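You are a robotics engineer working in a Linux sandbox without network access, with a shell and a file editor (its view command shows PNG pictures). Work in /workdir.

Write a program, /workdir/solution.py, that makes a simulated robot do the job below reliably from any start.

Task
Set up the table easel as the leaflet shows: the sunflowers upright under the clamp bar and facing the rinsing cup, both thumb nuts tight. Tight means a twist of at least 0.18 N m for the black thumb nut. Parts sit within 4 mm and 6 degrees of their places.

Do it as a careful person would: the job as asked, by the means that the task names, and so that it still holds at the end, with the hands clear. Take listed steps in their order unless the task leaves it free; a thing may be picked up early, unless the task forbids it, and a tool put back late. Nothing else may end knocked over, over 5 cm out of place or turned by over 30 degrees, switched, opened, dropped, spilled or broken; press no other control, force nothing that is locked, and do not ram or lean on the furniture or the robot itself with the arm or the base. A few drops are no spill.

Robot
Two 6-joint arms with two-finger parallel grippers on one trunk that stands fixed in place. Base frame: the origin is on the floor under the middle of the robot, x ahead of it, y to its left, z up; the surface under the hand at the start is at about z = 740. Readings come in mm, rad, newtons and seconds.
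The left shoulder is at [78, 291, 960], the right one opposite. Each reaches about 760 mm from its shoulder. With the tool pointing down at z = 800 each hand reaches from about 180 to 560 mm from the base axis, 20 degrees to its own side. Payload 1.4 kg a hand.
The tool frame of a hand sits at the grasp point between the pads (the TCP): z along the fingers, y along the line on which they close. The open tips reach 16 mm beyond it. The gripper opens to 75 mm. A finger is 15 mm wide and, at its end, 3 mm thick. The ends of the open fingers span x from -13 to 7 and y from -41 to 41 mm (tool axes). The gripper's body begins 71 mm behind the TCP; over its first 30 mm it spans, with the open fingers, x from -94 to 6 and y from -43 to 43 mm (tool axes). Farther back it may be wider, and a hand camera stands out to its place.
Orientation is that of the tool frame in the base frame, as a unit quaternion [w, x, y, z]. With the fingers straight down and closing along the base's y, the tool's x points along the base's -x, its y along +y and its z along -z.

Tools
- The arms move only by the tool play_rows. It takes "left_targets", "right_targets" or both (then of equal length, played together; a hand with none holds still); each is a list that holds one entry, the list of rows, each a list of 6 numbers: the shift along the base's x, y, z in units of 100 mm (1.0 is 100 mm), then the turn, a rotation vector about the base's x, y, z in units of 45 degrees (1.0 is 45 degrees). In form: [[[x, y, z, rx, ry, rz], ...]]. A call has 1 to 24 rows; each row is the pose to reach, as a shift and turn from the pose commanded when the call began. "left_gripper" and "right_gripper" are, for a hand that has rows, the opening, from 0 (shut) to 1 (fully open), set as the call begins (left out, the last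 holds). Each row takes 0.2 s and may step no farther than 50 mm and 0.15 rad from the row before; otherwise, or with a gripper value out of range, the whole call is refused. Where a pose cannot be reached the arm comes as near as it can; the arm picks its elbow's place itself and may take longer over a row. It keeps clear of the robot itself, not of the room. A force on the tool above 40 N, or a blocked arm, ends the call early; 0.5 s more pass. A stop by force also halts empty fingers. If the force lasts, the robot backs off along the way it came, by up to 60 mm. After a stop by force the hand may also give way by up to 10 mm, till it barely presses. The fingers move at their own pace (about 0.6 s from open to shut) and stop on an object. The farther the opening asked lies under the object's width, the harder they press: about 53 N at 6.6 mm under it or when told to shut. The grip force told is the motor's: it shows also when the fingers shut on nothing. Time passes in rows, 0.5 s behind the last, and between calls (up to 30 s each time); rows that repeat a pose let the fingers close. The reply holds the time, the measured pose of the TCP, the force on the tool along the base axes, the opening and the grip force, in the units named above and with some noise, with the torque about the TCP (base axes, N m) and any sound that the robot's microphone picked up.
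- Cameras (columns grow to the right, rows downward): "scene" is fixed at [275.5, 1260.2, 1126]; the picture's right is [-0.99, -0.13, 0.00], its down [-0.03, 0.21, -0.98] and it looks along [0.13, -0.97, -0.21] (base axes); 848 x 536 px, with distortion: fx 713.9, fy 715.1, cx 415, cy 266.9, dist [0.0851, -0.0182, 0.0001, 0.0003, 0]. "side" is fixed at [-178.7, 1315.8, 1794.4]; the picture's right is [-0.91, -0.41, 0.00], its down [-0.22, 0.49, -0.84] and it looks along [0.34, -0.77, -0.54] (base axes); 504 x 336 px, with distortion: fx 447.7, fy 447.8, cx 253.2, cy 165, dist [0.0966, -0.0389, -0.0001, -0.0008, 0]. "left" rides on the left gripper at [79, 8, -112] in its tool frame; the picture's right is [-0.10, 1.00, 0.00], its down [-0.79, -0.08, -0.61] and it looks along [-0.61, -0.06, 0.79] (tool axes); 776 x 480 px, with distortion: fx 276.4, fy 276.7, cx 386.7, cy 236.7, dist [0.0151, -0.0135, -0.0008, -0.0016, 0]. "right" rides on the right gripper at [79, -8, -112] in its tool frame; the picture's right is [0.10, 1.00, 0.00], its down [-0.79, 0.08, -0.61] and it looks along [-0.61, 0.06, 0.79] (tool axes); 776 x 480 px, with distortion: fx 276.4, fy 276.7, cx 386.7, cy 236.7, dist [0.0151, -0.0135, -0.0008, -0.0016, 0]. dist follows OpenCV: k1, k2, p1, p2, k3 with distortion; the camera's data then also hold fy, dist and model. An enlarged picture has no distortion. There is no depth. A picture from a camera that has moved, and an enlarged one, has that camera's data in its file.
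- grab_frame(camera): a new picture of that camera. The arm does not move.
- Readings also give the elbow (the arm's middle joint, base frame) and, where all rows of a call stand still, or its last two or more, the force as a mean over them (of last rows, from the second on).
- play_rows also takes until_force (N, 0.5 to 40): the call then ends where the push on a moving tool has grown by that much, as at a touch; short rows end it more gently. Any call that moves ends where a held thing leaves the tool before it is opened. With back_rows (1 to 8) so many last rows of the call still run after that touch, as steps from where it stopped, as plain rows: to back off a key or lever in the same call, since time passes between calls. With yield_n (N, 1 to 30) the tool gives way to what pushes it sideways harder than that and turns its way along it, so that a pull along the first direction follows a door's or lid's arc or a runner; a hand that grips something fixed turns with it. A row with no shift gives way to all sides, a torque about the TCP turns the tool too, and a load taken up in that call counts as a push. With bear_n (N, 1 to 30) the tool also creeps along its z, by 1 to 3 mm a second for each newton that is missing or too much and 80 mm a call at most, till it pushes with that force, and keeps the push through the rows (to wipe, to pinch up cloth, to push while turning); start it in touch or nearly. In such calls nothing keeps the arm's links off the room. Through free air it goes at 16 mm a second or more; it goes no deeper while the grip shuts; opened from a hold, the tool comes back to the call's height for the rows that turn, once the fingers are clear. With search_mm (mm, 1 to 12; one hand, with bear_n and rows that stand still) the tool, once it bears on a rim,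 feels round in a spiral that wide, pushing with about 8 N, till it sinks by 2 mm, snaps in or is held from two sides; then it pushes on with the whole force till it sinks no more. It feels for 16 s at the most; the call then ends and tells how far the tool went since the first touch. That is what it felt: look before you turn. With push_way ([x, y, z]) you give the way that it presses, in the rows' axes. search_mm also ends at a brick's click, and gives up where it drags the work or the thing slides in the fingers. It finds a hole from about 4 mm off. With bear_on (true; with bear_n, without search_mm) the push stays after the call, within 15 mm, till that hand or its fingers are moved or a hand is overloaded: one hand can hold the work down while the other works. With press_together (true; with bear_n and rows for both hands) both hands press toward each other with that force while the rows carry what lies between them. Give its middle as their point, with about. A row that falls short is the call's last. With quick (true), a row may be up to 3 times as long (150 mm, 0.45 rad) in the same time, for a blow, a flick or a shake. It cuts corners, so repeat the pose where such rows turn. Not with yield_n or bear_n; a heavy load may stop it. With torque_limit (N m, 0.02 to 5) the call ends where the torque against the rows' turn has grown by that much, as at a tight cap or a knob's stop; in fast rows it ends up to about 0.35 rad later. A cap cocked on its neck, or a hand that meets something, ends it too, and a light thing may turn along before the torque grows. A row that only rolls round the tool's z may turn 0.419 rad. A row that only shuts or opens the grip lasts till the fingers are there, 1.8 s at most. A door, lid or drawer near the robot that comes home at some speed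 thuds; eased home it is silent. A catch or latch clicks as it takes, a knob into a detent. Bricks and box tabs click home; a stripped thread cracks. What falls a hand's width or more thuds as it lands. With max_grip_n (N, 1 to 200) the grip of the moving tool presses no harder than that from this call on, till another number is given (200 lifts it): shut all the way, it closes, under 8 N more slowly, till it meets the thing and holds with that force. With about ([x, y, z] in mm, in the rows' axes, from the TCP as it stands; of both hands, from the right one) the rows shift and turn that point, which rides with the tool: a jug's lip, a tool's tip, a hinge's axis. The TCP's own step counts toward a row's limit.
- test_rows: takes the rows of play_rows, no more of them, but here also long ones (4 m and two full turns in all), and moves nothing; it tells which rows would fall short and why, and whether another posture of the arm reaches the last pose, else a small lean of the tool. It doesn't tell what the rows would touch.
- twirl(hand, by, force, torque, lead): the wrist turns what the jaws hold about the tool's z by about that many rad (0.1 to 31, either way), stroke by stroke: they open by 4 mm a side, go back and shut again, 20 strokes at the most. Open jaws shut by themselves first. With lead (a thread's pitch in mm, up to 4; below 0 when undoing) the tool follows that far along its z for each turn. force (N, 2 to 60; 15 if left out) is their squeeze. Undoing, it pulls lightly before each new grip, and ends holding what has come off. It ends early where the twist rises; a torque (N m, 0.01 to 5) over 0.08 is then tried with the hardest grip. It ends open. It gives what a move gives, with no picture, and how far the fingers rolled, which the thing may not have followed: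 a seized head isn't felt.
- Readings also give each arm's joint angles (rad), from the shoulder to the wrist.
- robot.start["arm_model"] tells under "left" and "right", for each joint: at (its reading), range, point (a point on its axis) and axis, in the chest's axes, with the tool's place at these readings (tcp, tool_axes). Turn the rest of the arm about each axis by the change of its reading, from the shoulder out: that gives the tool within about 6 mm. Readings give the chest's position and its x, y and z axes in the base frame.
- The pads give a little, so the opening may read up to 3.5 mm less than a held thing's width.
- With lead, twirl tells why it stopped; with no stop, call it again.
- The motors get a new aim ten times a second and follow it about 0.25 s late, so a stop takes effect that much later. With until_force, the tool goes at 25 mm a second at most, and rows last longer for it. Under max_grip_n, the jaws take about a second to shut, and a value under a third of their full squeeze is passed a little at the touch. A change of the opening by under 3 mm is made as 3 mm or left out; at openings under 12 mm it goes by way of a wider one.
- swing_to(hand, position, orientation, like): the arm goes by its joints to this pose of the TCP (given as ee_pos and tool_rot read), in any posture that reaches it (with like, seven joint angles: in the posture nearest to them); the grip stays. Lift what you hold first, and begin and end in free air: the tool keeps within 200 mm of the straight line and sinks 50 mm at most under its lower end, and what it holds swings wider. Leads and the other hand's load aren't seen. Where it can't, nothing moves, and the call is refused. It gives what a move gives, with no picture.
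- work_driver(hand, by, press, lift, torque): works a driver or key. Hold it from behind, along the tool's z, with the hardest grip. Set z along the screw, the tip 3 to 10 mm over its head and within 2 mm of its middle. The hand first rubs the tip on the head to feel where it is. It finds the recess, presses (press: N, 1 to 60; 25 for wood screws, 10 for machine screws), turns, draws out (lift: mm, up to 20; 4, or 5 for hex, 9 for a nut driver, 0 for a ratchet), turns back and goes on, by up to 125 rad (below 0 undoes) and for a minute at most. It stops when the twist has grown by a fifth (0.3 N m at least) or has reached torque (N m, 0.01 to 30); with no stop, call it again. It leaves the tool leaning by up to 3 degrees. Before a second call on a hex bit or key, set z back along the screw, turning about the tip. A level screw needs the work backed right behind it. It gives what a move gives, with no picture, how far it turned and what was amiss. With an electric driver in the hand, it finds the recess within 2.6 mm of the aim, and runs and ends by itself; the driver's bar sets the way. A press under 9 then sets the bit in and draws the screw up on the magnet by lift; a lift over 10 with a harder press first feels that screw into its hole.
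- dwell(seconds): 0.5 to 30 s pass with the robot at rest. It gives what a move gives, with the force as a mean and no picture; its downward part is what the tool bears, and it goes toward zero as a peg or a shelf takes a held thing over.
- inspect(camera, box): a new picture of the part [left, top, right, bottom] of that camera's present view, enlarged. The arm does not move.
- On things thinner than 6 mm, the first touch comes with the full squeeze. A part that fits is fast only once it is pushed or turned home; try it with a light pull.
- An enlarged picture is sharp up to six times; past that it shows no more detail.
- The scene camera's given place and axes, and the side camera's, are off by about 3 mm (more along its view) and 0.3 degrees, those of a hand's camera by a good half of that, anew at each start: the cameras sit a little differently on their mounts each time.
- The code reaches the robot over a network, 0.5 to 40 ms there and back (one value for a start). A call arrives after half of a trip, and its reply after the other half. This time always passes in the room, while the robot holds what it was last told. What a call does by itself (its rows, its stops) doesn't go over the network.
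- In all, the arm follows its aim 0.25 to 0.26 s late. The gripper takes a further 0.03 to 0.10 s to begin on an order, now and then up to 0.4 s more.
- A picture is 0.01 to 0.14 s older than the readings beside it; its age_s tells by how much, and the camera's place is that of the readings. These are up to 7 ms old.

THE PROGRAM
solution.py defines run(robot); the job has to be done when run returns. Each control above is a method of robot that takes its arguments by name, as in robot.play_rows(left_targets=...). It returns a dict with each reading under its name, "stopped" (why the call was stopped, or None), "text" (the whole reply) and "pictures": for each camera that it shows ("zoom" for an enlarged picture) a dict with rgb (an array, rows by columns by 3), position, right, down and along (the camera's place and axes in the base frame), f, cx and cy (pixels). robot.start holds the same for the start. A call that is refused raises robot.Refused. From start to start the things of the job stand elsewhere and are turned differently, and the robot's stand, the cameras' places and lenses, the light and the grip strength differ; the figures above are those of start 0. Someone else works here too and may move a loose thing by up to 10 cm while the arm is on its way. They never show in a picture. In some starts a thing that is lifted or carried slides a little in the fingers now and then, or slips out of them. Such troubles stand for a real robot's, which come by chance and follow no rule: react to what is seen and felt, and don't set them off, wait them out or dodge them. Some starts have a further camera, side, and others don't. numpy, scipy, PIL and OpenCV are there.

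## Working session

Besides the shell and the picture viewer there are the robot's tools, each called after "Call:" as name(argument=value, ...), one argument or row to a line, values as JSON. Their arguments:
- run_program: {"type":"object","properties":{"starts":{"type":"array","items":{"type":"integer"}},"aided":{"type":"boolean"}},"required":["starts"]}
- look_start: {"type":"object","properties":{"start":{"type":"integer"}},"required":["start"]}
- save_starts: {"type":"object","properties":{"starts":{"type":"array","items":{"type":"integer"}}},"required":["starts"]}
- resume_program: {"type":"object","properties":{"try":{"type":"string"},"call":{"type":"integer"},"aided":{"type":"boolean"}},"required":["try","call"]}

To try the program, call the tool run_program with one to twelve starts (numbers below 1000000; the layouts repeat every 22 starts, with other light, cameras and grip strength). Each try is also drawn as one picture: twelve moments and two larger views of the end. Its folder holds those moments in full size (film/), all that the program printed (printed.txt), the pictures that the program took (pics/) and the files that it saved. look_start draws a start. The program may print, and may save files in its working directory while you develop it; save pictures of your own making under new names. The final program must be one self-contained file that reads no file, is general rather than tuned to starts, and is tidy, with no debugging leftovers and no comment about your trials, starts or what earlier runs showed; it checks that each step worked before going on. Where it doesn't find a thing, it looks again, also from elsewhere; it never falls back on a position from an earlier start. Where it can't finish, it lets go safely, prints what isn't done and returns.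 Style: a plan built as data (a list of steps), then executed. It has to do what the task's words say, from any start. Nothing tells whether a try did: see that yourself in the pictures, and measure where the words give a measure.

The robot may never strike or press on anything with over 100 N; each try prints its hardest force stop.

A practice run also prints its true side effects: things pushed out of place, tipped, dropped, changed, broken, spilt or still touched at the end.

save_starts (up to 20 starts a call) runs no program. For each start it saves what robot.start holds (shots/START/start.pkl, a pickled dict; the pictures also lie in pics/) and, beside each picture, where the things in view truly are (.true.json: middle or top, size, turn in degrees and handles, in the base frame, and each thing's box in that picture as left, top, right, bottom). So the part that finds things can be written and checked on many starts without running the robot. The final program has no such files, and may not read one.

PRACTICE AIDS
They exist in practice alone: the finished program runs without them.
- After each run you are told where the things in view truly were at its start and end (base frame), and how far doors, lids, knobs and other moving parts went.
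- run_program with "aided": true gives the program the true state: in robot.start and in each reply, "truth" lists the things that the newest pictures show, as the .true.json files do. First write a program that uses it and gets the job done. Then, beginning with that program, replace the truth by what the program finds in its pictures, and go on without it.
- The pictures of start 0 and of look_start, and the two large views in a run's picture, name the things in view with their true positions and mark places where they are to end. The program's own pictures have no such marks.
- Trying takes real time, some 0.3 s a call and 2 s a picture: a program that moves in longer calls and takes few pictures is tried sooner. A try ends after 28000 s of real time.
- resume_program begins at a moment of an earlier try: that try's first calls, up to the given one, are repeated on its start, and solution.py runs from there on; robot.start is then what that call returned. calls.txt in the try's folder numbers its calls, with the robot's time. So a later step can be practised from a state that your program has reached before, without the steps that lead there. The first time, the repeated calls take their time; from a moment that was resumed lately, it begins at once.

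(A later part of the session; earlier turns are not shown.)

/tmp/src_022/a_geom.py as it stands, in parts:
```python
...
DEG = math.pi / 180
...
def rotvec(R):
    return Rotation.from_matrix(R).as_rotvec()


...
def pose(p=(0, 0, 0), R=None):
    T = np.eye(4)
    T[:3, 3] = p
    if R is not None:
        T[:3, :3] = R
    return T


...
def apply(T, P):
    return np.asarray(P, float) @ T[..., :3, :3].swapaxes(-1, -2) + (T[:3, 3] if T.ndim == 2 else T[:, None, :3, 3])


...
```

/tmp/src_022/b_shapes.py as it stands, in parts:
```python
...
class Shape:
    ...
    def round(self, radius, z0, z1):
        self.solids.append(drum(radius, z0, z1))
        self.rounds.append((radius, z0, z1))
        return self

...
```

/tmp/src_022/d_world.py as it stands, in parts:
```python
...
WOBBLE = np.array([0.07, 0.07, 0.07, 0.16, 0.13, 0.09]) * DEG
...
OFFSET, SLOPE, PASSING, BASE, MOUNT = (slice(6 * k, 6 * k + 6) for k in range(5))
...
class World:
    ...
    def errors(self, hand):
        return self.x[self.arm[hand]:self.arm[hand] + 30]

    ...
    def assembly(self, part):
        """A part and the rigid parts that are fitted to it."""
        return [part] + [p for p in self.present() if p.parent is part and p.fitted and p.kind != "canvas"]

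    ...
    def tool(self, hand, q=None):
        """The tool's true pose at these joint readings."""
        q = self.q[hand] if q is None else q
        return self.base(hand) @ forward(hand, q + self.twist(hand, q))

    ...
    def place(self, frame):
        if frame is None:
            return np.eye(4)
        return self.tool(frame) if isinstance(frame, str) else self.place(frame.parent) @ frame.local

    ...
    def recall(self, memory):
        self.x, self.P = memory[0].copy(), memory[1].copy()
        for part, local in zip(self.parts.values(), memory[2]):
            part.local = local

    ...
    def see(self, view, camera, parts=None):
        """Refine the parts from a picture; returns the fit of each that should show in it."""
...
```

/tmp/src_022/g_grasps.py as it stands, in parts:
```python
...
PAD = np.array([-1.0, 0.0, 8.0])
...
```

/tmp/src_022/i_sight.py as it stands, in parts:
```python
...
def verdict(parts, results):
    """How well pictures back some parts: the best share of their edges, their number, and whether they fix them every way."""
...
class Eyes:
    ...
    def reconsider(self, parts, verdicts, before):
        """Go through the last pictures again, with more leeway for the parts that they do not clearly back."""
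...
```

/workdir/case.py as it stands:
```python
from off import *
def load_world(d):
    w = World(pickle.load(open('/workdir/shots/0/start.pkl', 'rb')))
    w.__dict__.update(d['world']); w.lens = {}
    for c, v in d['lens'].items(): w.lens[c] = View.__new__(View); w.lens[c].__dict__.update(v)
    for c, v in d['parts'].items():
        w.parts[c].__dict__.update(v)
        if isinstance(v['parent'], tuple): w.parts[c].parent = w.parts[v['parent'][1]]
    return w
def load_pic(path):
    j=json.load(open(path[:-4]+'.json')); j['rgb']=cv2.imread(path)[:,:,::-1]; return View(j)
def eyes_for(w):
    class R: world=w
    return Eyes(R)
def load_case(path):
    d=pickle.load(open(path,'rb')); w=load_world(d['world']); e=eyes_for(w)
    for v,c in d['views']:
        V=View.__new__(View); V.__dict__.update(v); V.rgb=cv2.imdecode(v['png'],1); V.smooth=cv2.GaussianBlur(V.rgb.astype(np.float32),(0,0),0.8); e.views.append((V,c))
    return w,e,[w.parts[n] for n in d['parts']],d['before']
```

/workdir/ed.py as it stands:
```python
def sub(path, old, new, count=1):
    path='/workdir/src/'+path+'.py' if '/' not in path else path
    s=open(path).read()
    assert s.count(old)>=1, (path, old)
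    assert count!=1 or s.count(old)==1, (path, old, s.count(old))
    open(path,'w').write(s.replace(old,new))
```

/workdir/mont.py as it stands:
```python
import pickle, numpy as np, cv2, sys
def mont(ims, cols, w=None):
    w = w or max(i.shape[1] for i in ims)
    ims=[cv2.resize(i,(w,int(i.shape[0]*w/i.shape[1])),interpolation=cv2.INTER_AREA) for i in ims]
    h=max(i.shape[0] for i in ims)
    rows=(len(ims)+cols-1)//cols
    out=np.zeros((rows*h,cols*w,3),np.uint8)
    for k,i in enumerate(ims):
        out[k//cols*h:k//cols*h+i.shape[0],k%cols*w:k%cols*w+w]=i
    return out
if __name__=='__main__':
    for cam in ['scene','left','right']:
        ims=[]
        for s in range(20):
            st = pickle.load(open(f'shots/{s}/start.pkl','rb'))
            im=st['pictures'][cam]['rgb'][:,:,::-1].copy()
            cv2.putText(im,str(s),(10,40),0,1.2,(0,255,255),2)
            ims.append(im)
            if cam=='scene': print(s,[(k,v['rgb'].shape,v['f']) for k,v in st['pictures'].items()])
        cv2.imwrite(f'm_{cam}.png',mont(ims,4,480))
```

```bash
cd /workdir; cat off.py; cat > t30.py <<'E'
from case import *
import glob
def trial(path, arm):
    w,e,parts,before=load_case(path)
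    def widen(part,size,_w=Eyes.widen):
        _w(e,part,size)
        if isinstance(part.parent,str) and arm:
            i=np.arange(6)+w.arm[part.parent]+PASSING.start; w.P[i,i]+=(WOBBLE*size*arm)**2
    e.widen=widen
    w.recall(before); fits=[w.see(*v) for v in e.views]
    v0=[verdict(w.assembly(p),fits) for p in parts]; T0=[w.place(p) for p in parts]
    v1=e.reconsider(parts,v0,before)
    return ' '.join(f"{p.name} {a.found:.0f}->{b.found:.0f} {b.clear} mv {np.abs(apply(w.place(p),p.shape.corners)-apply(T,p.shape.corners)).max():.1f}" for p,a,b,T in zip(parts,v0,v1,T0) if not a.clear), isinstance(parts[0].parent,str)
for path in sorted(glob.glob('runs/023_*/case*.pkl')):
    a,held=trial(path,0)
    if held: print(path[9:],'|',a,'|',trial(path,1.0)[0],flush=True)
E
export OMP_NUM_THREADS=1 OPENBLAS_NUM_THREADS=1; timeout 570 python3 t30.py
```

```text
import pickle, sys, time, glob, json
for f in sorted(glob.glob('/workdir/src/*.py')): exec(compile(open(f).read(),f,'exec'))
np.set_printoptions(precision=2,suppress=True,linewidth=170)
exec(open('/workdir/exp/aid.py').read())
from mont import mont
start12/case0286.pkl | canvas 57->85 True mv 4.9 | canvas 57->89 True mv 4.4
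start12/case0326.pkl | clamp 120->147 True mv 2.4 | clamp 120->141 True mv 2.2
start14/case0048.pkl | post1 71->71 False mv 0.0 | post1 71->75 False mv 2.1
start14/case0052.pkl | post1 56->56 False mv 0.0 | post1 56->61 False mv 0.6
start14/case0062.pkl | post1 57->57 False mv 0.0 | post1 57->69 False mv 2.6
start14/case0067.pkl | post1 66->66 False mv 0.0 | post1 66->66 False mv 0.0
start14/case0072.pkl | post1 58->58 False mv 0.0 | post1 58->58 False mv 0.0
start14/case0078.pkl | post1 24->24 False mv 0.0 | post1 24->24 False mv 0.0
start14/case0102.pkl | post1 91->91 False mv 0.0 | post1 91->91 False mv 0.0
start14/case0107.pkl | post1 89->89 False mv 0.0 | post1 89->89 False mv 0.0
start14/case0119.pkl | post1 74->74 False mv 0.0 | post1 74->74 False mv 0.0
start14/case0125.pkl | post1 72->72 False mv 0.0 | post1 72->79 False mv 3.8
start14/case0131.pkl | post1 74->74 False mv 0.0 | post1 74->74 False mv 0.0
start14/case0139.pkl | post1 83->83 False mv 0.0 | post1 83->83 False mv 0.0
start14/case0144.pkl | post1 88->88 False mv 0.0 | post1 88->88 False mv 0.0
start14/case0157.pkl | post1 75->75 False mv 0.0 | post1 75->75 False mv 0.0
start14/case0163.pkl | post1 72->72 False mv 0.0 | post1 72->72 False mv 0.0
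start14/case0169.pkl | post1 73->73 False mv 0.0 | post1 73->73 False mv 0.0
start14/case0202.pkl | post1 91->91 False mv 0.0 | post1 91->91 False mv 0.0
start14/case0207.pkl | post1 89->97 False mv 0.1 | post1 89->89 False mv 0.0
start14/case0219.pkl | post1 79->79 False mv 0.0 | post1 79->79 False mv 0.0
start14/case0225.pkl | post1 72->72 False mv 0.0 | post1 72->72 False mv 0.0
start14/case0231.pkl | post1 72->72 False mv 0.0 | post1 72->72 False mv 0.0
start14/case0238.pkl | post1 83->83 False mv 0.0 | post1 83->83 False mv 0.0
start14/case0243.pkl | post1 80->90 False mv 0.3 | post1 80->89 False mv 1.2
start14/case0255.pkl | post1 65->72 False mv 1.2 | post1 65->76 False mv 1.0
start14/case0404.pkl | foot 338->382 True mv 0.6 | foot 338->382 True mv 0.6
start14/case0514.pkl | foot 346->346 False mv 0.0 | foot 346->346 False mv 0.0
start14/case0519.pkl | foot 302->346 True mv 0.5 | foot 302->346 True mv 0.5
start14/case0886.pkl | nut2 54->54 False mv 0.0 | nut2 54->54 False mv 0.0
start15/case0175.pkl | ledge 57->57 False mv 0.0 | ledge 57->57 False mv 0.0
start15/case0623.pkl | nut2 88->88 False mv 0.0 | nut2 88->98 True mv 0.2
start17/case0883.pkl | cup 68->68 False mv 0.0 | cup 68->81 True mv 1.4
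start17/case0888.pkl | cup 65->65 False mv 0.0 | cup 65->78 True mv 1.1
start18/case0335.pkl | head 132->132 False mv 0.0 | head 132->147 True mv 1.1
start19/case0288.pkl | canvas 131->131 False mv 0.0 | canvas 131->131 False mv 0.0
start19/case0316.pkl | clamp 69->69 False mv 0.0 | clamp 69->92 True mv 2.2
start19/case0467.pkl | nut1 29->39 False mv 1.0 foot 212->309 False mv 20.4 | nut1 29->40 False mv 2.2 foot 212->392 False mv 19.5
start19/case0665.pkl | nut2 45->45 False mv 0.0 | nut2 45->45 False mv 0.0
start20/case0716.pkl | foot 501->501 False mv 0.0 | foot 501->501 False mv 0.0
start22/case0041.pkl | post1 145->145 False mv 0.0 | post1 145->145 False mv 0.0
```

```bash
cd /workdir; cat > t31.py <<'E'
from case import *
w,e,parts,before=load_case('runs/023_start14/case0102.pkl')
p=parts[0]; print([c for v,c in e.views], 'q',(w.q['left']/DEG).round(), 'err', (w.errors('left')[:18]/DEG).round(2), w.errors('left')[18:].round(3))
for arm,size in ((0,10),(1,10),(3,3),(6,1),(10,1),(20,1)):
  for order in ([0,1,2,3],[3,2,1,0],[2,3,1,0],[1,3,2,0]):
    w.recall(before); T0=w.place(p); H0=w.tool('left')
    Eyes.widen(e,p,size); i=np.arange(6)+w.arm['left']+PASSING.start; w.P[i,i]+=(WOBBLE*arm)**2
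    order=[k for k in order if k<len(e.views)]
    fits=[w.see(*e.views[k]) for k in order]
    print(arm,size,[(e.views[k][1],{n:(round(f.found,2),int(f.expected)) for n,f in r.items() if n in('post1','block','canvas')}) for k,r in zip(order,fits)], 'tip',(w.place(p)[:3,3]-T0[:3,3]).round(1),'hand',(w.tool('left')[:3,3]-H0[:3,3]).round(1),(rotvec(w.tool('left')[:3,:3]@H0[:3,:3].T)/DEG).round(1))
E
export OMP_NUM_THREADS=1 OPENBLAS_NUM_THREADS=1; timeout 570 python3 t31.py
```

```text
['scene', 'right', 'left', 'side'] q [-71.  37.  74.  21.  57.  43.] err [-0.2   0.71 -0.45 -0.06  0.96 -4.43 -0.42  0.36  0.2   0.27  0.13 -0.1   0.01  0.02 -0.01 -0.08 -0.07  0.01] [-5.25 -6.61 -1.09 -0.   -0.01 -0.   -0.02  1.27  2.18  0.   -0.   -0.  ]
0 10 [('scene', {}), ('right', {'post1': (0.96, 68)}), ('left', {'post1': (0.95, 15), 'block': (0.51, 9), 'canvas': (0.61, 38)}), ('side', {'post1': (0.16, 61)})] tip [ 2.3 -1.1 -7. ] hand [ 0.6 -0.3  0.1] [-0.1  0.1 -0.1]
0 10 [('side', {'post1': (0.88, 62)}), ('left', {'post1': (1.0, 15), 'block': (0.53, 10), 'canvas': (0.62, 38)}), ('right', {'post1': (0.04, 69)}), ('scene', {})] tip [-4.1  0.7 -9.9] hand [-0.9 -0.4 -1. ] [ 0.1  0.1 -0.2]
0 10 [('left', {'post1': (0.95, 15), 'block': (0.53, 10), 'canvas': (0.62, 38)}), ('side', {'post1': (0.88, 62)}), ('right', {'post1': (0.04, 69)}), ('scene', {})] tip [ -4.2   0.9 -10.3] hand [-1.3 -0.4 -2.2] [ 0.3  0.3 -0.3]
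0 10 [('right', {'post1': (0.95, 68)}), ('side', {'post1': (0.17, 61)}), ('left', {'post1': (0.95, 15), 'block': (0.46, 9), 'canvas': (0.61, 38)}), ('scene', {})] tip [ 2.3 -1.1 -7.1] hand [ 0.6 -0.3  0.1] [-0.1  0.1 -0.1]
1 10 [('scene', {}), ('right', {'post1': (0.96, 68)}), ('left', {'post1': (0.95, 15), 'block': (0.46, 9), 'canvas': (0.62, 38)}), ('side', {'post1': (0.17, 61)})] tip [ 2.2 -1.1 -7. ] hand [ 0.7 -0.4  0.1] [-0.1  0.1 -0.1]
1 10 [('side', {'post1': (0.88, 62)}), ('left', {'post1': (1.0, 15), 'block': (0.54, 10), 'canvas': (0.63, 37)}), ('right', {'post1': (0.08, 69)}), ('scene', {})] tip [-4.   0.5 -9.7] hand [-1.  -0.5 -2.1] [ 0.1  0.4 -0.3]
1 10 [('left', {'post1': (0.95, 15), 'block': (0.53, 10), 'canvas': (1.0, 38)}), ('side', {'post1': (0.85, 61)}), ('right', {'post1': (0.77, 68)}), ('scene', {})] tip [-1.1 -3.8 -2.9] hand [-1.7 -3.2 -2.3] [-0.1  0.4 -0.7]
1 10 [('right', {'post1': (0.95, 68)}), ('side', {'post1': (0.17, 61)}), ('left', {'post1': (0.95, 16), 'block': (0.46, 9), 'canvas': (0.62, 38)}), ('scene', {})] tip [ 2.3 -1.1 -7.1] hand [ 0.7 -0.3 -0. ] [-0.1  0.1 -0.1]
3 3 [('scene', {}), ('right', {'post1': (0.96, 68)}), ('left', {'post1': (0.97, 15), 'canvas': (0.61, 38)}), ('side', {'post1': (0.16, 61)})] tip [ 2.2 -1.2 -6.9] hand [ 1.6 -0.6 -2.8] [-0.   0.5 -0.3]
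3 3 [('side', {'post1': (0.88, 62)}), ('left', {'post1': (0.95, 7), 'block': (0.9, 12), 'canvas': (1.0, 38)}), ('right', {'post1': (0.91, 68)}), ('scene', {})] tip [-1.  -3.6 -3.4] hand [-2.4 -3.8 -2.9] [ 0.1  0.3 -0.7]
3 3 [('left', {'post1': (0.95, 15), 'block': (0.9, 12), 'canvas': (1.0, 37)}), ('side', {'post1': (0.86, 61)}), ('right', {'post1': (0.89, 68)}), ('scene', {})] tip [-1.  -3.7 -3.4] hand [-2.  -3.6 -2.7] [ 0.   0.4 -0.7]
3 3 [('right', {'post1': (0.95, 68)}), ('side', {'post1': (0.16, 61)}), ('left', {'post1': (1.0, 15), 'canvas': (0.61, 38)}), ('scene', {})] tip [ 2.2 -1.1 -7. ] hand [ 1.6 -0.6 -2.8] [-0.   0.5 -0.3]
6 1 [('scene', {}), ('right', {'post1': (0.96, 68)}), ('left', {'post1': (0.92, 15), 'block': (0.89, 11), 'canvas': (1.0, 37)}), ('side', {'post1': (0.9, 62)})] tip [-0.8 -3.5 -3.7] hand [-1.7 -3.8 -2.2] [ 0.1  0.5 -0.8]
6 1 [('side', {'post1': (0.88, 62)}), ('left', {'post1': (0.95, 7), 'block': (0.9, 13), 'canvas': (1.0, 38)}), ('right', {'post1': (0.91, 68)}), ('scene', {})] tip [-1.  -3.6 -3.3] hand [-2.1 -4.  -2.7] [ 0.1  0.3 -0.7]
6 1 [('left', {'post1': (0.95, 15), 'block': (0.9, 12), 'canvas': (1.0, 37)}), ('side', {'post1': (0.87, 61)}), ('right', {'post1': (0.91, 68)}), ('scene', {})] tip [-1.1 -3.7 -3.3] hand [-1.7 -4.  -2.5] [ 0.1  0.4 -0.8]
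6 1 [('right', {'post1': (0.95, 68)}), ('side', {'post1': (0.16, 61)}), ('left', {'post1': (0.92, 15), 'block': (0.88, 11), 'canvas': (1.0, 37)}), ('scene', {})] tip [ 1.2 -1.9 -5.8] hand [ 0.8 -1.8 -1. ] [ 0.1  0.8 -1.1]
10 1 [('scene', {}), ('right', {'post1': (0.96, 68)}), ('left', {'post1': (0.97, 15), 'block': (0.88, 11), 'canvas': (1.0, 38)}), ('side', {'post1': (0.18, 61)})] tip [ 1.6 -1.6 -6.2] hand [ 2.1 -1.4 -0.9] [ 0.1  0.8 -1.3]
10 1 [('side', {'post1': (0.88, 62)}), ('left', {'post1': (1.0, 15), 'block': (0.89, 12), 'canvas': (1.0, 38)}), ('right', {'post1': (0.9, 68)}), ('scene', {})] tip [-1.1 -3.6 -3.3] hand [-1.2 -4.2 -2.1] [ 0.1  0.4 -0.8]
10 1 [('left', {'post1': (0.95, 15), 'block': (0.9, 12), 'canvas': (1.0, 37)}), ('side', {'post1': (0.88, 62)}), ('right', {'post1': (0.9, 68)}), ('scene', {})] tip [-1.1 -3.7 -3.3] hand [-1.3 -4.2 -2. ] [ 0.1  0.5 -0.8]
10 1 [('right', {'post1': (0.96, 69)}), ('side', {'post1': (0.16, 61)}), ('left', {'post1': (0.97, 15), 'block': (0.88, 11), 'canvas': (1.0, 38)}), ('scene', {})] tip [ 1.6 -1.6 -6.2] hand [ 2.1 -1.4 -0.9] [ 0.1  0.8 -1.3]
20 1 [('scene', {}), ('right', {'post1': (0.96, 69)}), ('left', {'post1': (1.0, 15), 'block': (0.89, 11), 'canvas': (1.0, 37)}), ('side', {'post1': (0.18, 61)})] tip [ 2.  -1.3 -6.5] hand [ 3.1 -1.  -1.2] [ 0.   0.8 -1.4]
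20 1 [('side', {'post1': (0.87, 62)}), ('left', {'post1': (1.0, 15), 'block': (0.84, 11), 'canvas': (1.0, 38)}), ('right', {'post1': (0.91, 68)}), ('scene', {})] tip [-1.1 -3.6 -3.3] hand [-0.6 -4.4 -1.2] [ 0.2  0.6 -0.8]
20 1 [('left', {'post1': (0.95, 15), 'block': (0.89, 12), 'canvas': (1.0, 37)}), ('side', {'post1': (0.87, 62)}), ('right', {'post1': (0.9, 68)}), ('scene', {})] tip [-1.1 -3.6 -3.3] hand [-0.6 -4.4 -0.9] [ 0.2  0.7 -0.8]
20 1 [('right', {'post1': (0.96, 69)}), ('side', {'post1': (0.17, 61)}), ('left', {'post1': (1.0, 15), 'block': (0.88, 11), 'canvas': (1.0, 37)}), ('scene', {})] tip [ 2.  -1.3 -6.6] hand [ 3.1 -1.  -1.2] [ 0.   0.8 -1.4]
```

```bash
cd /workdir; cat > e1.py <<'E'
from ed import sub
sub('i_sight','''        """Go through the last pictures again, with more leeway for the parts that they do not clearly back."""
        world = self.world
        for size in (4.0, 10.0):
''','''        """Go through the last pictures again, both ways, with more leeway for the parts that they do not clearly back."""
        world = self.world
        for size, way in ((4.0, 1), (4.0, -1), (10.0, 1), (10.0, -1)):
''')
sub('i_sight','''            fits = [world.see(*self.views[k]) for k in order]
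''','''            fits = [world.see(*self.views[k]) for k in order[::way]]
''')
sub('i_sight','''world.tool(part.parent) @ pose(PAD))
''','''world.tool(part.parent) @ pose(PAD))
            world.mistrust(part.parent, 4.0 * WOBBLE)
''')
sub('d_world','''        i = np.arange(6) + self.arm[hand] + PASSING.start
        self.P[i, i] += np.minimum(0.4 * np.abs(flex - self.flex[hand]), WOBBLE) ** 2
        self.flex[hand] = flex
''','''        self.mistrust(hand, np.minimum(0.4 * np.abs(flex - self.flex[hand]), WOBBLE))
        self.flex[hand] = flex

    def mistrust(self, hand, sigma):
        """An arm's joints may be off by this much more."""
        i = np.arange(6) + self.arm[hand] + PASSING.start
        self.P[i, i] += np.square(sigma)
''')
E
python3 e1.py; cat > t30.py <<'E'
from case import *
import glob
def trial(path):
    w,e,parts,before=load_case(path); t=time.time()
    w.recall(before); fits=[w.see(*v) for v in e.views]
    v0=[verdict(w.assembly(p),fits) for p in parts]; T0=[w.place(p) for p in parts]
    v1=e.reconsider(parts,v0,before)
    return ' '.join(f"{p.name} {a.found:.0f}->{b.found:.0f} {b.clear} mv {np.abs(apply(w.place(p),p.shape.corners)-apply(T,p.shape.corners)).max():.1f}" for p,a,b,T in zip(parts,v0,v1,T0) if not a.clear)+f' {time.time()-t:.1f}s'
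for path in sorted(glob.glob('runs/023_*/case*.pkl')): print(path[9:],'|',trial(path),flush=True)
E
export OMP_NUM_THREADS=1 OPENBLAS_NUM_THREADS=1; timeout 570 python3 t30.py
```

```text
start12/case0277.pkl | canvas 43->43 False mv 0.0 0.5s
start12/case0286.pkl | canvas 57->89 True mv 4.4 0.5s
start12/case0318.pkl | clamp 142->142 False mv 0.0 1.2s
start12/case0320.pkl | clamp 39->83 True mv 2.5 0.3s
start12/case0326.pkl | clamp 120->141 True mv 2.2 0.3s
start12/case0690.pkl | foot 494->575 True mv 0.9 1.9s
start12/case0949.pkl | cup 111->138 True mv 1.7 0.6s
start13/case0588.pkl | foot 331->370 True mv 2.3 1.1s
start13/case0651.pkl | foot 98->125 True mv 20.6 1.3s
start13/case0824.pkl | foot 199->219 True mv 6.1 1.1s
start14/case0024.pkl | post1 48->60 False mv 0.0 1.7s
start14/case0034.pkl | post1 29->29 False mv 0.0 0.7s
start14/case0048.pkl | post1 71->110 True mv 5.6 1.3s
start14/case0052.pkl | post1 56->93 True mv 5.7 0.6s
start14/case0062.pkl | post1 57->97 True mv 7.0 0.6s
start14/case0067.pkl | post1 66->94 True mv 7.8 0.8s
start14/case0072.pkl | post1 58->95 True mv 7.2 0.9s
start14/case0078.pkl | post1 24->24 False mv 0.0 0.6s
start14/case0086.pkl | post1 26->26 False mv 0.0 0.6s
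start14/case0102.pkl | post1 91->121 True mv 5.1 1.2s
start14/case0107.pkl | post1 89->132 True mv 5.1 1.0s
start14/case0119.pkl | post1 74->116 True mv 5.4 1.4s
start14/case0125.pkl | post1 72->109 True mv 6.3 1.3s
start14/case0131.pkl | post1 74->116 True mv 6.3 0.7s
start14/case0139.pkl | post1 83->83 False mv 0.0 1.4s
start14/case0144.pkl | post1 88->128 True mv 4.4 0.7s
start14/case0157.pkl | post1 75->112 True mv 5.3 0.7s
start14/case0163.pkl | post1 72->109 True mv 5.4 0.6s
start14/case0169.pkl | post1 73->109 True mv 4.5 0.6s
start14/case0202.pkl | post1 91->132 True mv 2.0 0.8s
start14/case0207.pkl | post1 89->133 True mv 2.0 0.9s
start14/case0219.pkl | post1 79->112 True mv 2.2 0.9s
start14/case0225.pkl | post1 72->118 True mv 2.8 0.8s
start14/case0231.pkl | post1 72->96 False mv 3.9 1.3s
start14/case0238.pkl | post1 83->120 True mv 3.3 0.8s
start14/case0243.pkl | post1 80->114 True mv 3.0 0.6s
start14/case0255.pkl | post1 65->103 True mv 3.1 1.1s
start14/case0404.pkl | foot 338->382 True mv 0.6 0.6s
start14/case0514.pkl | foot 346->393 True mv 0.8 1.0s
start14/case0519.pkl | foot 302->346 True mv 0.5 0.6s
start14/case0886.pkl | nut2 54->54 False mv 0.0 1.3s
start15/case0175.pkl | ledge 57->57 False mv 0.0 0.7s
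start15/case0623.pkl | nut2 88->88 False mv 0.0 1.4s
start17/case0883.pkl | cup 68->81 True mv 1.4 0.7s
start17/case0888.pkl | cup 65->65 False mv 0.0 1.3s
start18/case0303.pkl | head 0->29 False mv 0.0 0.4s
start18/case0335.pkl | head 132->132 False mv 0.0 1.3s
start19/case0040.pkl | post1 114->129 True mv 0.8 0.3s
start19/case0267.pkl | canvas 42->42 False mv 0.0 0.4s
start19/case0288.pkl | canvas 131->131 False mv 0.0 1.4s
start19/case0316.pkl | clamp 69->92 True mv 2.2 0.2s
start19/case0467.pkl | nut1 29->20 False mv 13.8 foot 212->433 True mv 19.5 3.2s
start19/case0476.pkl | foot 267->330 True mv 3.3 0.5s
start19/case0498.pkl | foot 121->132 False mv 0.7 1.0s
start19/case0511.pkl | foot 117->133 True mv 0.4 0.2s
start19/case0646.pkl | nut2 27->47 True mv 3.2 0.1s
start19/case0665.pkl | nut2 45->51 True mv 0.4 1.3s
start20/case0040.pkl | post2 6->6 False mv 0.0 0.7s
start20/case0357.pkl | clamp 35->61 True mv 1.9 0.3s
start20/case0716.pkl | foot 501->501 False mv 0.0 2.7s
start21/case0055.pkl | post1 21->41 False mv 0.0 1.2s
start22/case0041.pkl | post1 145->170 True mv 1.3 0.9s
start22/case0118.pkl | post2 58->58 False mv 0.0 0.7s
start22/case0174.pkl | ledge 35->103 False mv 0.0 1.1s
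```

```bash
cd /workdir; awk '/^\[44[0-9] /{p=1} p' runs/023_start19/log.txt | grep -v "  see" | head -42 | cut -c1-200; echo ......; sed -n 940,968p runs/023_start19/log.txt | grep -v "  see" | cut -c1-200
```

```text
[441 465s 1666r] station left nut1 arr(3, 6)
   inhand [-1.39  0.16 -0.34] [-0.04 -0.51  0.02] foot [356.83 -57.78] 88.6 h 43.6 d [-1.48  0.36] r [-0.6  -0.81 -0.5 ] 
## saved over_nut1 at call 447
[447 470s 1690r] start right
[447 470s 1690r] align right nut1 8.60 0.50
   inhand [-1.44  0.13 -0.06] [-0.12 -0.37  0.06] foot [356.86 -57.71] 88.6 h 12.9 d [-1.93  0.08] r [0.59 0.29 0.01] F [
     settle 0.28 h 12.3 d [0.18 0.21] r [-0.09  0.06  0.09] F [ 2.5  1.1 -1.4] M [ 0.03  0.   -0.07]
[456 475s 1711r] sink right nut1 6.90 2.50
     bear 2 -0N h 13.1 d [ 0.95 -1.19] r [-0.4  -0.14  0.04] F [1.7 0.3 1.8] M [-0.03 -0.06  0.01]
     bear 9 1N h 7.0 d [ 0.16 -0.18] r [ 0.45  0.33 -0.12] F [-2.6 -1.9 -1.7] M [-0.01 -0.06 -0.05]
   inhand [-1.26  0.12 -0.38] [-0.11 -0.69  0.05] foot [356.82 -57.77] 88.6 h 6.8 d [0.32 0.01] r [ 0.21  0.29 -0.28] F [
     bear 8 2N h 6.8 d [-19.3  -0.8] r [ -2.11   5.59 -55.91] F [ -2.  -14.5  -4.8] M [ 1.11 -0.5   1.73]
     TURN 60 got 56.1 d [-19.3   -0.8    0.43] tilt 5.7 F [ -2.  -14.5  -4.8] M [ 1.11 -0.5   1.73] tw 1.78 w 27.5 
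     DOUBT 467 nut1 1.00/29 -> 0.73/39 False moved 1.0; foot 0.63/212 -> 0.88/309 False moved 20.4
   inhand [-0.78 -0.44 -1.12] [-0.78 -2.68  0.48] foot [360.45 -74.33] 92.3 h 7.1 d [-1.57  0.32] r [ -2.71   5.24 -59.2 
[467 481s 1759r] release right foot
     bear 1 -0N h 6.8 d [-0.74  0.22] r [ -2.67   5.25 -58.97] F [-1.4 -3.8 -2.5] M [ 0.53 -0.29  0.53]
     grip 42 -> 41.5 0.0N t 484.1
[470 486s 1773r] tighten nut1
[470 486s 1773r] approach nut1 <right pad [-0.  0. 14.] z [ 0.8 -0.2 -0.6] tilt 0 s 3.6> 6.03 1.83
[470 486s 1773r] park left
     DOUBT 476 foot 0.75/267 -> 0.95/330 True moved 3.3
     settle 0.70 
     grip 0 -> 27.0 17.5N t 504.0
[480 504s 1822r] TAKE h 6.03 seen 6.5 w 27.0 foot [353.37 -74.01] 92.0 q [ 11.  -3. 108.  49.  47.  48.]
     TURN 105 got 105.1 d [ 0.04 -1.97 -0.68] tilt 1.1 F [-2.1 -6.9 -0.2] M [0.16 0.   0.12] tw 0.16 w 27.0 
     grip 42 -> 42.0 0.0N t 509.4
     settle 1.29 
     grip 0 -> 26.7 16.2N t 515.0
[486 515s 1875r] TAKE h 5.74 seen 5.9 w 26.7 foot [353.6  -73.98] 92.0 q [ 11.  -3. 108.  49.  47.  49.]
     TURN 105 got 105.1 d [-0.77 -1.63 -0.17] tilt 0.8 F [-2.  -5.3 -0.3] M [ 0.15 -0.01  0.09] tw 0.12 w 26.7 
     grip 42 -> 41.7 0.0N t 520.9
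     settle 0.59 
     grip 0 -> 27.0 17.4N t 527.4
[493 527s 1932r] TAKE h 5.45 seen 5.5 w 27.0 foot [353.71 -74.18] 91.9 q [ 11.  -3. 107.  49.  47.  48.]
     TURN 105 got 105.2 d [-1.66 -1.78 -0.28] tilt 0.6 F [-2.2 -4.7 -0.1] M [ 0.06 -0.04  0.07] tw 0.09 w 27.0 
     grip 42 -> 42.0 0.1N t 534.0
     DOUBT 498 foot 0.76/121 -> 0.78/132 False moved 0.7
     settle 1.40 
     grip 0 -> 26.7 17.1N t 540.9
[500 541s 1990r] TAKE h 5.16 seen 5.5 w 26.7 foot [353.33 -74.01] 92.1 q [ 10.  -3. 108.  49.  48.  49.]
     TURN 105 got 104.8 d [-0.81 -1.3   1.02] tilt 1.0 F [-2.3 -3.3 -0.7] M [0.08 0.   0.06] tw 0.08 w 26.5 
......
     TURN 16 got 13.4 d [-0.65 -3.73  2.15] tilt 1.9 F [-3.  -3.  12.1] M [-0.01 -0.06  0.46] tw 0.47 w 26.7 
     TURN 18 got 15.4 d [-0.71 -3.83  2.24] tilt 1.9 F [-3.  -3.3 12.9] M [-0.07 -0.02  0.51] tw 0.52 w 26.7 
     grip 42 -> 41.7 0.1N t 1063.0
   SEATED nut2 [0.63 0.21] [ 58.65  -5.61 254.43] rot [ 1.35 -0.58 -0.09] sd [0.39 0.27 0.16] [0.39 0.37 0.9 ]
## saved step10 at call 855
===== [855 1065s 4834r] set the rinsing cup in its recess
[855 1065s 4834r] grasp cup <left pad [ 0. -0. 35.] z [ 0.2 -0.7 -0.7] tilt 0 s -2.2>
set the rinsing cup in its recess: the left arm cannot reach so far
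[859 1071s 4851r] recover 0
making ready again: the left arm cannot reach so far
[859 1071s 4851r] recover 0
making ready again: the left arm cannot reach so far
[859 1071s 4852r] grasp cup <left pad [ 0.  0. 35.] z [ 0.6  0.  -0.8] tilt 0 s -0.1>
     settle 1.14 
     grip 0 -> 47.3 16.0N t 1083.9
   shut 47.3 16.0
   inhand [-2.01 -0.02  1.06] [-0.04 -0.4   0.02] foot [353.7 -74.2] 92.0 h 29.6 d [ 289.88 -225.69] r [  0.32   0.25 -
[871 1086s 4887r] put_down left ([360. 150. 740.] -1)
   inhand [-1.72 -0.04  0.59] [-0.06 -0.6   0.03] foot [353.65 -74.13] 92.0 h 35.3 d [226.2   57.68] r [  0.04  -0.64 -92
```

```bash
cd /workdir; for s in 12 13 14 15 17 18 19 20 22; do echo "== $s"; grep "TURN\|TAKE\|SEATED nut" runs/023_start$s/log.txt | awk '/TAKE/{t=$0; n=0; s=""} /TURN/{for(i=1;i<=NF;i++) if($i=="tw") s=s" "$(i+1)} /SEATED/{print substr(t,1,80); print "   tw:",s; print substr($0,1,70)}'; done
```

```text
== 12
[665 776s 3037r] TAKE h 0.33 seen 0.5 w 26.4 foot [419.68 -54.92] 75.0 q [15.  8
   tw:  0.16 0.13 0.16 0.24 0.19 0.26 0.19 0.31 0.29 0.31 0.35 0.33 0.39 0.45 0.46 0.46 0.47 0.48
   SEATED nut1 [0.25 0.54] [-60.58  -1.22 253.79] rot [ 0.72  0.16 -0.
[904 1097s 4762r] TAKE h 0.20 seen 0.6 w 26.4 foot [419.59 -54.69] 73.9 q [-51. 
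   tw:  0.29 0.38 0.34 0.36 0.34 0.42 0.50 0.48
   SEATED nut2 [0.28 0.25] [ 59.82  -4.04 254.36] rot [1.02 0.09 0.49]
== 13
[591 682s 2602r] TAKE h 0.20 seen 0.5 w 26.6 foot [ 470.1  -198.09] -31.2 q [ 7.
   tw:  0.23 0.29 0.38 0.32 0.43 0.42 0.42 0.43 0.54 0.47
   SEATED nut1 [0.68 0.75] [-60.06  -1.75 254.5 ] rot [-0.32 -0.14 -0.
[805 995s 4466r] TAKE h 0.22 seen 1.8 w 26.6 foot [ 473.73 -198.05] -30.8 q [-2.
   tw:  0.17 0.30 0.24 0.25 0.39 0.39 0.42 0.35 0.41 0.35 0.42 0.47 0.47
   SEATED nut2 [1.26 0.73] [ 57.42   1.43 255.21] rot [-0.32  0.12  0.
== 14
[847 970s 4164r] TAKE h 0.29 seen -0.3 w 26.2 foot [377.93  96.36] 105.4 q [35. 
   tw:  0.13 0.10 0.17 0.21 0.23 0.31 0.29 0.34 0.38 0.40 0.41 0.41 0.44 0.50 0.45
   SEATED nut1 [0.4  0.41] [-57.94  -2.12 255.12] rot [ 0.89  0.39 -0.
[1067 1271s 5854r] TAKE h 0.20 seen 0.3 w 26.2 foot [376.17  97.64] 105.1 q [-41
   tw:  0.25 0.32 0.38 0.42 0.45 0.53 0.43 0.47 0.57
   SEATED nut2 [0.57 0.19] [ 61.78  -7.58 254.34] rot [1.91 0.26 0.16]
== 15
[577 686s 2618r] TAKE h 0.28 seen 0.6 w 26.3 foot [ 398.48 -252.61] 59.6 q [-11.
   tw:  0.11 0.24 0.22 0.26 0.37 0.32 0.41 0.39 0.37 0.41 0.43 0.40 0.41 0.51 0.48
   SEATED nut1 [0.8  0.11] [-58.94  -4.39 254.65] rot [ 1.3   0.51 -0.
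[818 1009s 4611r] TAKE h 0.29 seen 0.3 w 26.0 foot [ 398.99 -252.61] 60.0 q [ 6.
   tw:  0.13 0.11 0.14 0.26 0.18 0.27 0.23 0.40 0.36 0.39 0.38 0.38 0.52 0.48
   SEATED nut2 [0.44 0.22] [ 60.47  -7.62 254.2 ] rot [1.74 0.22 0.48]
== 17
[602 724s 2729r] TAKE h 0.29 seen 0.2 w 26.3 foot [ 478.37 -149.81] -163.3 q [10
   tw:  0.11 0.20 0.19 0.25 0.27 0.28 0.27 0.32 0.34 0.37 0.42 0.40 0.43 0.47 0.49
   SEATED nut1 [0.3  0.17] [-60.24  -4.4  254.7 ] rot [ 1.21 -0.12 -0.
[845 1059s 4652r] TAKE h 0.20 seen 0.5 w 26.8 foot [ 481.56 -146.81] -163.8 q [ 
   tw:  0.27 0.48 0.36 0.38 0.41 0.41 0.37 0.36 0.35 0.31 0.42 0.43 0.49 0.46
   SEATED nut2 [0.87 0.43] [ 60.21  -6.68 254.91] rot [ 1.85 -0.14 -0.
== 18
[555 664s 2566r] TAKE h 0.20 seen 0.1 w 26.8 foot [483.35 -45.16] -87.0 q [-46. 
   tw:  0.36 0.31 0.36 0.32 0.39 0.39 0.40 0.45 0.50
   SEATED nut1 [0.31 0.36] [-61.6    1.37 253.82] rot [-0.73 -0.38  0.
[807 1010s 4546r] TAKE h 0.20 seen -0.0 w 26.2 foot [482.18 -42.15] -87.9 q [12.
   tw:  0.32 0.37 0.33 0.31 0.39 0.38 0.42 0.43 0.40 0.59 0.68
   SEATED nut2 [0.32 0.1 ] [ 59.26  -0.76 254.16] rot [ 0.21 -0.36  0.
== 19
[628 751s 2959r] TAKE h 0.20 seen 0.6 w 26.7 foot [353.44 -74.36] 92.1 q [ 11.  
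   tw:  0.24 0.37 0.42 0.39 0.36 0.45 0.51 0.41 0.51 0.47
   SEATED nut1 [0.7 0.2] [-59.58  -2.94 254.57] rot [ 0.61  0.19 -0.02
[842 1056s 4764r] TAKE h 0.20 seen 1.0 w 26.7 foot [353.64 -74.1 ] 92.3 q [-61. 
   tw:  0.29 0.25 0.25 0.32 0.33 0.47 0.52
   SEATED nut2 [0.63 0.21] [ 58.65  -5.61 254.43] rot [ 1.35 -0.58 -0.
== 20
[652 797s 3034r] TAKE h 0.21 seen 0.2 w 26.4 foot [ 419.44 -153.1 ] -50.1 q [17.
   tw:  0.13 0.22 0.45 0.37 0.39 0.43 0.45 0.49
   SEATED nut1 [0.31 0.63] [-58.29   1.33 254.22] rot [-0.87  0.07  0.
[895 1124s 4815r] TAKE h 0.21 seen 0.1 w 27.0 foot [ 418.88 -155.36] -50.1 q [ 2
   tw:  0.12 0.20 0.39 0.42 0.30 0.39 0.39 0.42 0.38 0.39 0.47 0.49
   SEATED nut2 [0.19 0.6 ] [ 60.26   0.8  254.14] rot [-0.81  0.03 -0.
== 22
[596 722s 2723r] TAKE h 0.20 seen -0.2 w 26.2 foot [434.34  43.18] -59.9 q [-46.
   tw:  0.17 0.22 0.43 0.31 0.47 0.48
   SEATED nut1 [0.3  0.42] [-58.95   2.16 254.25] rot [-0.69 -0.07 -0.
[810 1025s 4492r] TAKE h 0.20 seen 1.1 w 26.2 foot [435.42  39.59] -60.6 q [24. 
   tw:  0.28 0.27 0.24 0.38 0.33 0.35 0.30 0.36 0.39 0.35 0.40 0.43 0.52
   SEATED nut2 [0.89 0.22] [ 58.51   1.79 254.37] rot [-0.48 -0.19 -0.
```

```bash
cd /workdir; sed -n '246,256p;282,292p;355,366p' runs/023_start18/log.txt | cut -c1-200; sed -n '185,205p' runs/023_start18/calls.txt | tr '\n' ';'; echo; sed -n '70,135p' runs/023_start20/log.txt | cut -c1-200
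```

```text
   shut 14.6 27.5
     see 204 right foot:0.96 post2:0.93 ledge:0.82 block:1.00 head:0.72 leaflet:0.25 canvas:0.93 cup:0.58 nut1:0.74 nut2:0.76
     see 205 scene foot:0.76 post1:1.00 post2:0.67 ledge:0.96 block:0.94 clamp:0.99 leaflet:1.00 canvas:1.00
   inhand [-3.39  0.02 -4.53] [-0.08 -0.31 -0.18] foot [484.19 -48.31] -87.3 h -34.8 d [324.83  97.92] r [  5.15  -1.29 -1
[205 226s 770r] bring right
[205 226s 770r] park left
stand the canvas in the ledge: the right arm stopped: it fell short of its aim
[208 238s 812r] recover 0
[208 238s 812r] bring right
[210 245s 832r] station left canvas arr(3, 6)
     see 215 scene foot:0.91 post1:0.91 post2:0.82 ledge:0.97 block:0.97 clamp:0.99 leaflet:0.94 canvas:0.99
     see 238 right foot:0.98 post1:1.00 post2:0.95 ledge:0.94 head:0.57 canvas:1.00 cup:0.85 nut1:0.82 nut2:0.66
   SEATED canvas [0.69 0.29] [ -0.4  -21.12  76.7 ] rot [ 1.55 -0.01 -0.01] sd [0.32 0.4  1.57] [0.33 0.23 0.12]
## saved step06 at call 238
===== [238 267s 928r] slide the clamp bar onto the canvas
[238 267s 928r] grasp clamp <right pad [-25. -12.  14.] z [-0.7  0.  -0.7] tilt 0 s -1.5>
slide the clamp bar onto the canvas: the right arm stopped: it fell short of its aim
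[239 270s 932r] recover 0
[239 270s 932r] grasp clamp <right pad [-25. -12.  14.] z [-0.7  0.  -0.7] tilt 0 s -1.5>
     see 241 right block:1.00 clamp:1.00
     see 242 scene foot:0.97 ledge:0.97 block:0.98 clamp:0.92 canvas:1.00
     see 244 right block:1.00 clamp:1.00
[296 322s 1132r] grasp head <left pad [-30.   0.  14.] z [ 0.7  0.  -0.7] tilt 0 s -2.1>
     see 300 left head:0.98 leaflet:1.00 cup:1.00
     see 301 scene foot:1.00 head:1.00 leaflet:1.00 cup:0.77
     see 303 left head:0.00 leaflet:1.00 cup:1.00
     see 303 left head:0.07 leaflet:1.00 cup:1.00
     see 303 left head:0.50 leaflet:1.00 cup:1.00
     DOUBT 303 head 0.00/0 -> 0.50/29 False moved 0.0
[303 330s 1155r] lose head
put the head bar on the studs: the head is not where it was expected
[303 330s 1155r] recover 0
     see 308 left leaflet:0.96 cup:1.00
     see 308 right post1:0.90 post2:0.88 clamp:0.91 leaflet:1.00 nut2:0.71
185 206.0 s play_rows;186 207.0 s play_rows;187 207.9 s play_rows;188 208.8 s play_rows;189 210.2 s play_rows;190 211.7 s play_rows;191 211.8 s inspect;192 211.9 s inspect;193 212.0 s inspect;194 216.6 s play_rows;195 216.6 s inspect;196 216.7 s inspect;197 217.9 s play_rows;198 217.9 s inspect;199 219.1 s play_rows;200 219.9 s play_rows;201 222.9 s play_rows;202 224.1 s play_rows;203 225.7 s play_rows;204 225.7 s inspect;205 225.8 s inspect;
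     see 35 left post1:0.88
     see 35 right post1:0.94
     see 35 scene post1:0.62
     see 35 side post1:0.75
   scanned: foot[400,-167,760]-50 leaflet[658,-276,872]-87 canvas[461,-445,811]-91 block[461,-445,749]-92 ledge[290,-480,753]-88 post1[432,160,747]-63 post2[381,39,747]-89 clamp[382,-426,749]-90 head[
[35 58s 243r] grasp post2 <left pad [  0.  -6. 105.] z [0.  0.9 0.3] tilt 0 s -1.1>
     see 37 left foot:1.00 post1:0.98 post2:0.98 block:0.93 head:0.99 cup:0.92 nut1:0.62
     see 38 scene foot:0.94 post1:0.99 post2:0.87 head:1.00 leaflet:1.00
     see 40 left foot:1.00 post1:0.97 post2:0.16 head:0.99
     see 40 left foot:1.00 post1:0.97 post2:0.16 head:0.99
     see 40 left foot:1.00 post1:0.97 post2:0.15 head:0.99
     DOUBT 40 post2 0.16/6 -> 0.16/6 False moved 0.0
[40 66s 258r] lose post2
put the first upright into the foot: the post is not where it was expected
[40 66s 258r] recover 0
[41 68s 265r] grasp post2 <left pad [  0.  -6. 105.] z [0.  0.9 0.3] tilt 0 s -1.1>
     see 43 left foot:1.00 post1:0.99 block:0.95 head:1.00 leaflet:1.00 cup:0.83 nut1:0.65
     see 44 scene foot:0.92 post1:0.98 head:1.00 leaflet:1.00
     see 46 left foot:1.00 post1:0.98 head:0.99
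     settle 4.14 
     grip 0 -> 0.0 38.3N t 78.5
     grip 38 -> 38.1 0.1N t 79.4
put the first upright into the foot: the fingers did not get hold of the post
[53 81s 291r] recover 1
[53 81s 295r] grasp post2 <left pad [ 0. -4. 80.] z [0. 1. 0.] tilt 0 s -1.4>
     see 55 left foot:1.00 post1:1.00 block:0.96 head:0.99 leaflet:0.57 canvas:0.88 cup:0.99
     see 56 scene foot:1.00 post1:1.00 head:1.00 leaflet:1.00
     see 58 left foot:1.00 post1:1.00 head:1.00
     settle 1.43 
     grip 0 -> 0.0 38.6N t 91.9
     grip 38 -> 38.1 0.0N t 93.0
put the first upright into the foot: the fingers did not get hold of the post
[65 95s 323r] recover 2
[65 95s 328r] haul post1 <left from [527. 196. 757.] to [507. 231. 757.] z [ 0.2 -0.  -1. ] end ([327.  88. 747.] -48)>
     see 67 left foot:0.96 post1:0.89 leaflet:0.76
     see 68 scene post1:0.87 head:0.96 cup:0.92 nut1:0.92
     settle 1.49 
[74 107s 353r] lose post1
     see 79 left foot:1.00 leaflet:0.98 nut1:0.92
     see 79 right foot:1.00 head:0.95 leaflet:0.79 canvas:0.83 cup:0.80 nut1:0.61 nut2:0.66
     see 79 scene foot:0.92 ledge:0.78 block:0.97 clamp:0.84 head:0.72 leaflet:0.93 canvas:1.00 cup:0.67 nut1:1.00 nut2:0.95
     see 79 side foot:0.90 ledge:0.95 block:0.85 clamp:0.87 head:0.55 leaflet:0.87 canvas:0.85 cup:0.89 nut1:0.81 nut2:0.82
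     see 80 left post1:0.91
     see 80 right post1:0.90
     see 80 scene post1:0.56
     see 80 side post1:0.73
     see 81 left post2:0.93
     see 81 right post2:0.86
     see 81 scene 
     see 81 side post2:0.70
   scanned: foot[400,-169,760]-50 leaflet[657,-279,872]-87 canvas[460,-448,811]-91 block[460,-448,749]-92 ledge[289,-482,753]-88 post1[425,171,747]-53 post2[475,10,747]-98 clamp[381,-429,749]-90 head[
[81 108s 373r] grasp post1 <left pad [ 0. -4. 80.] z [0. 1. 0.] tilt 0 s -2.6>
     see 83 left foot:0.97 post1:1.00 post2:0.80 head:1.00 cup:0.91
     see 84 scene post1:0.89 post2:0.88 head:0.95 cup:0.99 nut1:0.96
     see 86 left foot:0.96 post1:1.00 post2:0.74 head:0.98 cup:1.00
     settle 1.06 
     grip 0 -> 17.1 49.8N t 120.8
   shut 17.1 49.8
     see 90 left foot:0.96 post1:1.00 post2:0.99 ledge:0.89 block:0.96 clamp:0.88 head:1.00 cup:1.00
     see 91 scene post1:0.96 post2:0.91 head:0.96 cup:1.00 nut1:0.90
   inhand [ 1.   -0.06  1.06] [-0.27 -0.27 -0.28] foot [ 419.05 -154.96] -49.9 h 41.3 d [-192.55   85.95] r [-90.07   2.37  
[91 122s 397r] put_down left ([489.  84. 747.] 87)
     see 94 left foot:0.96 post1:1.00 post2:0.88 head:1.00 leaflet:0.20 cup:0.99 nut1:0.59
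     see 95 scene foot:1.00 post1:1.00 post2:0.91 head:0.97 nut1:1.00
   inhand [ 1.35 -0.07  0.58] [-0.03 -0.25 -0.14] foot [ 418.92 -155.09] -49.9 h 46.1 d [-77.9  216.05] r [ -40.24 -103.44  
     settle 3.21 h 9.8 d [-74.58 208.64] r [ -40.37 -102.58  102.4 ] F [ 1.7 -0.2 -2.2] M [-0.09  0.05 -0.03]
```

```bash
cd /workdir; cat src/a_geom.py | sed -n '76,160p'; grep -n "TRUNK\|SURROUND\|CHEST\|def arm_balls" -A3 src/b_shapes.py | head -70
```

```text
def gap(A, B):
    """Shift and turn (base axes) that lead from pose A to pose B."""
    return B[:3, 3] - A[:3, 3], rotvec(B[:3, :3] @ A[:3, :3].T)


def between(A, B, s):
    d, r = gap(A, B)
    return pose(A[:3, 3] + s * d, rot(s * r) @ A[:3, :3])


def tool_axes(heading, lean):
    """Fingers down, leaning by `lean` so that they point toward `heading`; the camera trails."""
    return rot(EZ * heading) @ rot(-EY * lean) @ np.diag([-1.0, 1.0, -1.0])


# ---------------------------------------------------------------- kinematics

SIDE = {"left": 1.0, "right": -1.0}
OTHER = {"left": "right", "right": "left"}
UPPER, FORE, FORE_RISE, WRIST, HAND = 264.0, 245.0, 60.0, 74.0, np.array([44.0, 0.0, 166.3])
FLIP = np.diag([-1.0, 1.0, -1.0])
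Q_LOW = np.array([-2.5, -1.536, 0.035, -1.536, -1.536, -2.059])
Q_HIGH = np.array([2.5, 2.059, 3.054, 1.536, 1.536, 2.059])


def arm_base(hand):
    return np.array([60.0, 300.0 * SIDE[hand], 960.0])


def joints_of(hand, reading):
    """The seven joint readings as six angles that turn the same way on both arms."""
    s = SIDE[hand]
    r = reading
    return np.array([-s * r[0], r[1], r[3], r[4], s * (r[5] - math.pi / 2), s * r[6]])


def chain(hand, q):
    """Points and axes of the six joints, and the tool's pose, for one posture or an array of them."""
    q = np.asarray(q, float)
    angles = np.stack([q[..., 0], q[..., 1], q[..., 1] + q[..., 2] - math.pi / 2,
                       q[..., 1:4].sum(-1) - math.pi, q[..., 4], q[..., 5]])[..., None]
    c, s = np.cos(angles), np.sin(angles)
    out, side = c[0] * EX + s[0] * EY, c[0] * EY - s[0] * EX
    p1 = arm_base(hand) + 0 * out
    p2 = p1 + 20.0 * out
    p3 = p2 + UPPER * (s[1] * out + c[1] * EZ)
    p4 = p3 + FORE * (c[2] * out - s[2] * EZ) + FORE_RISE * (s[2] * out + c[2] * EZ)
    wx, wz = c[3] * out - s[3] * EZ, s[3] * out + c[3] * EZ
    p5 = p4 - WRIST * wz
    by, bz = c[4] * side + s[4] * wz, c[4] * wz - s[4] * side
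    T = np.zeros(q.shape[:-1] + (4, 4))
    T[..., :3, :3] = np.stack([-c[5] * wx - s[5] * by, c[5] * by - s[5] * wx, -bz], -1)
    T[..., :3, 3], T[..., 3, 3] = p5 + T[..., :3, :3] @ HAND, 1.0
    return np.stack([p1, p2, p3, p4, p5, p5], -2), np.stack([EZ + 0 * out, side, side, side, wx, bz], -2), T


def forward(hand, q):
    return chain(hand, q)[2]


def inverse(hand, T):
    """Joint angles (elbow up) for one tool pose or an array of them; out of reach the elbow is straight."""
    R = T[..., :3, :3]
    w = T[..., :3, 3] - R @ HAND - arm_base(hand)
    a = np.arctan2(w[..., 1], w[..., 0])
    ca, sa, M = np.cos(a)[..., None], np.sin(a)[..., None], R @ FLIP
    m0, m1 = ca * M[..., 0, :] + sa * M[..., 1, :], ca * M[..., 1, :] - sa * M[..., 0, :]
    pitch = np.arctan2(m0[..., 2], M[..., 2, 2])
    r = np.hypot(w[..., 0], w[..., 1]) - 20.0 + WRIST * np.sin(pitch)
    h = w[..., 2] + WRIST * np.cos(pitch)
    fore = math.hypot(FORE, FORE_RISE)
    k = np.clip((r * r + h * h - UPPER ** 2 - fore ** 2) / (2 * UPPER * fore), -1, 1)
    bend = np.arccos(k)
    q2 = np.arctan2(r, h) - np.arctan2(fore * np.sin(bend), UPPER + fore * k)
    q3 = bend + math.atan2(FORE_RISE, FORE)
    return np.stack([a, q2, q3, wrap(pitch + math.pi - q2 - q3), np.arcsin(np.clip(-m1[..., 2], -1, 1)),
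                     np.arctan2(m1[..., 0], m1[..., 1])], -1)


def slack(q):
    """How far (rad) a posture is from its nearest limit, a straight elbow or a folded wrist."""
    limits = np.minimum(q - Q_LOW, Q_HIGH - q).min(-1)
    return np.minimum(limits, np.minimum((q[..., 2] - 0.42) * 0.5, (1.4 - np.abs(q[..., 4])) * 0.7))
187:CHEST = cuboid((-90, -440, 780), (168, 440, 862))
188:TRUNK = [CHEST, drum(55, 860, 1800), drum(50, 860, 970, 60, 300), drum(50, 860, 970, 60, -300)]
189:SURROUNDINGS = [cuboid((150, 690, 700), (1200, 1200, 1020)), cuboid((150, -1300, 700), (1200, -800, 1100))]
190-
191-
192-def hand_skin(opening):
--
197:def arm_balls(points, axes):
198-    """Centres and radii of balls that cover the links from the shoulder to the wrist."""
199-    p2, p3, p4, p5 = (points[..., k, :] for k in (1, 2, 3, 4))
200-    fore = unit(p4 - p3)
```

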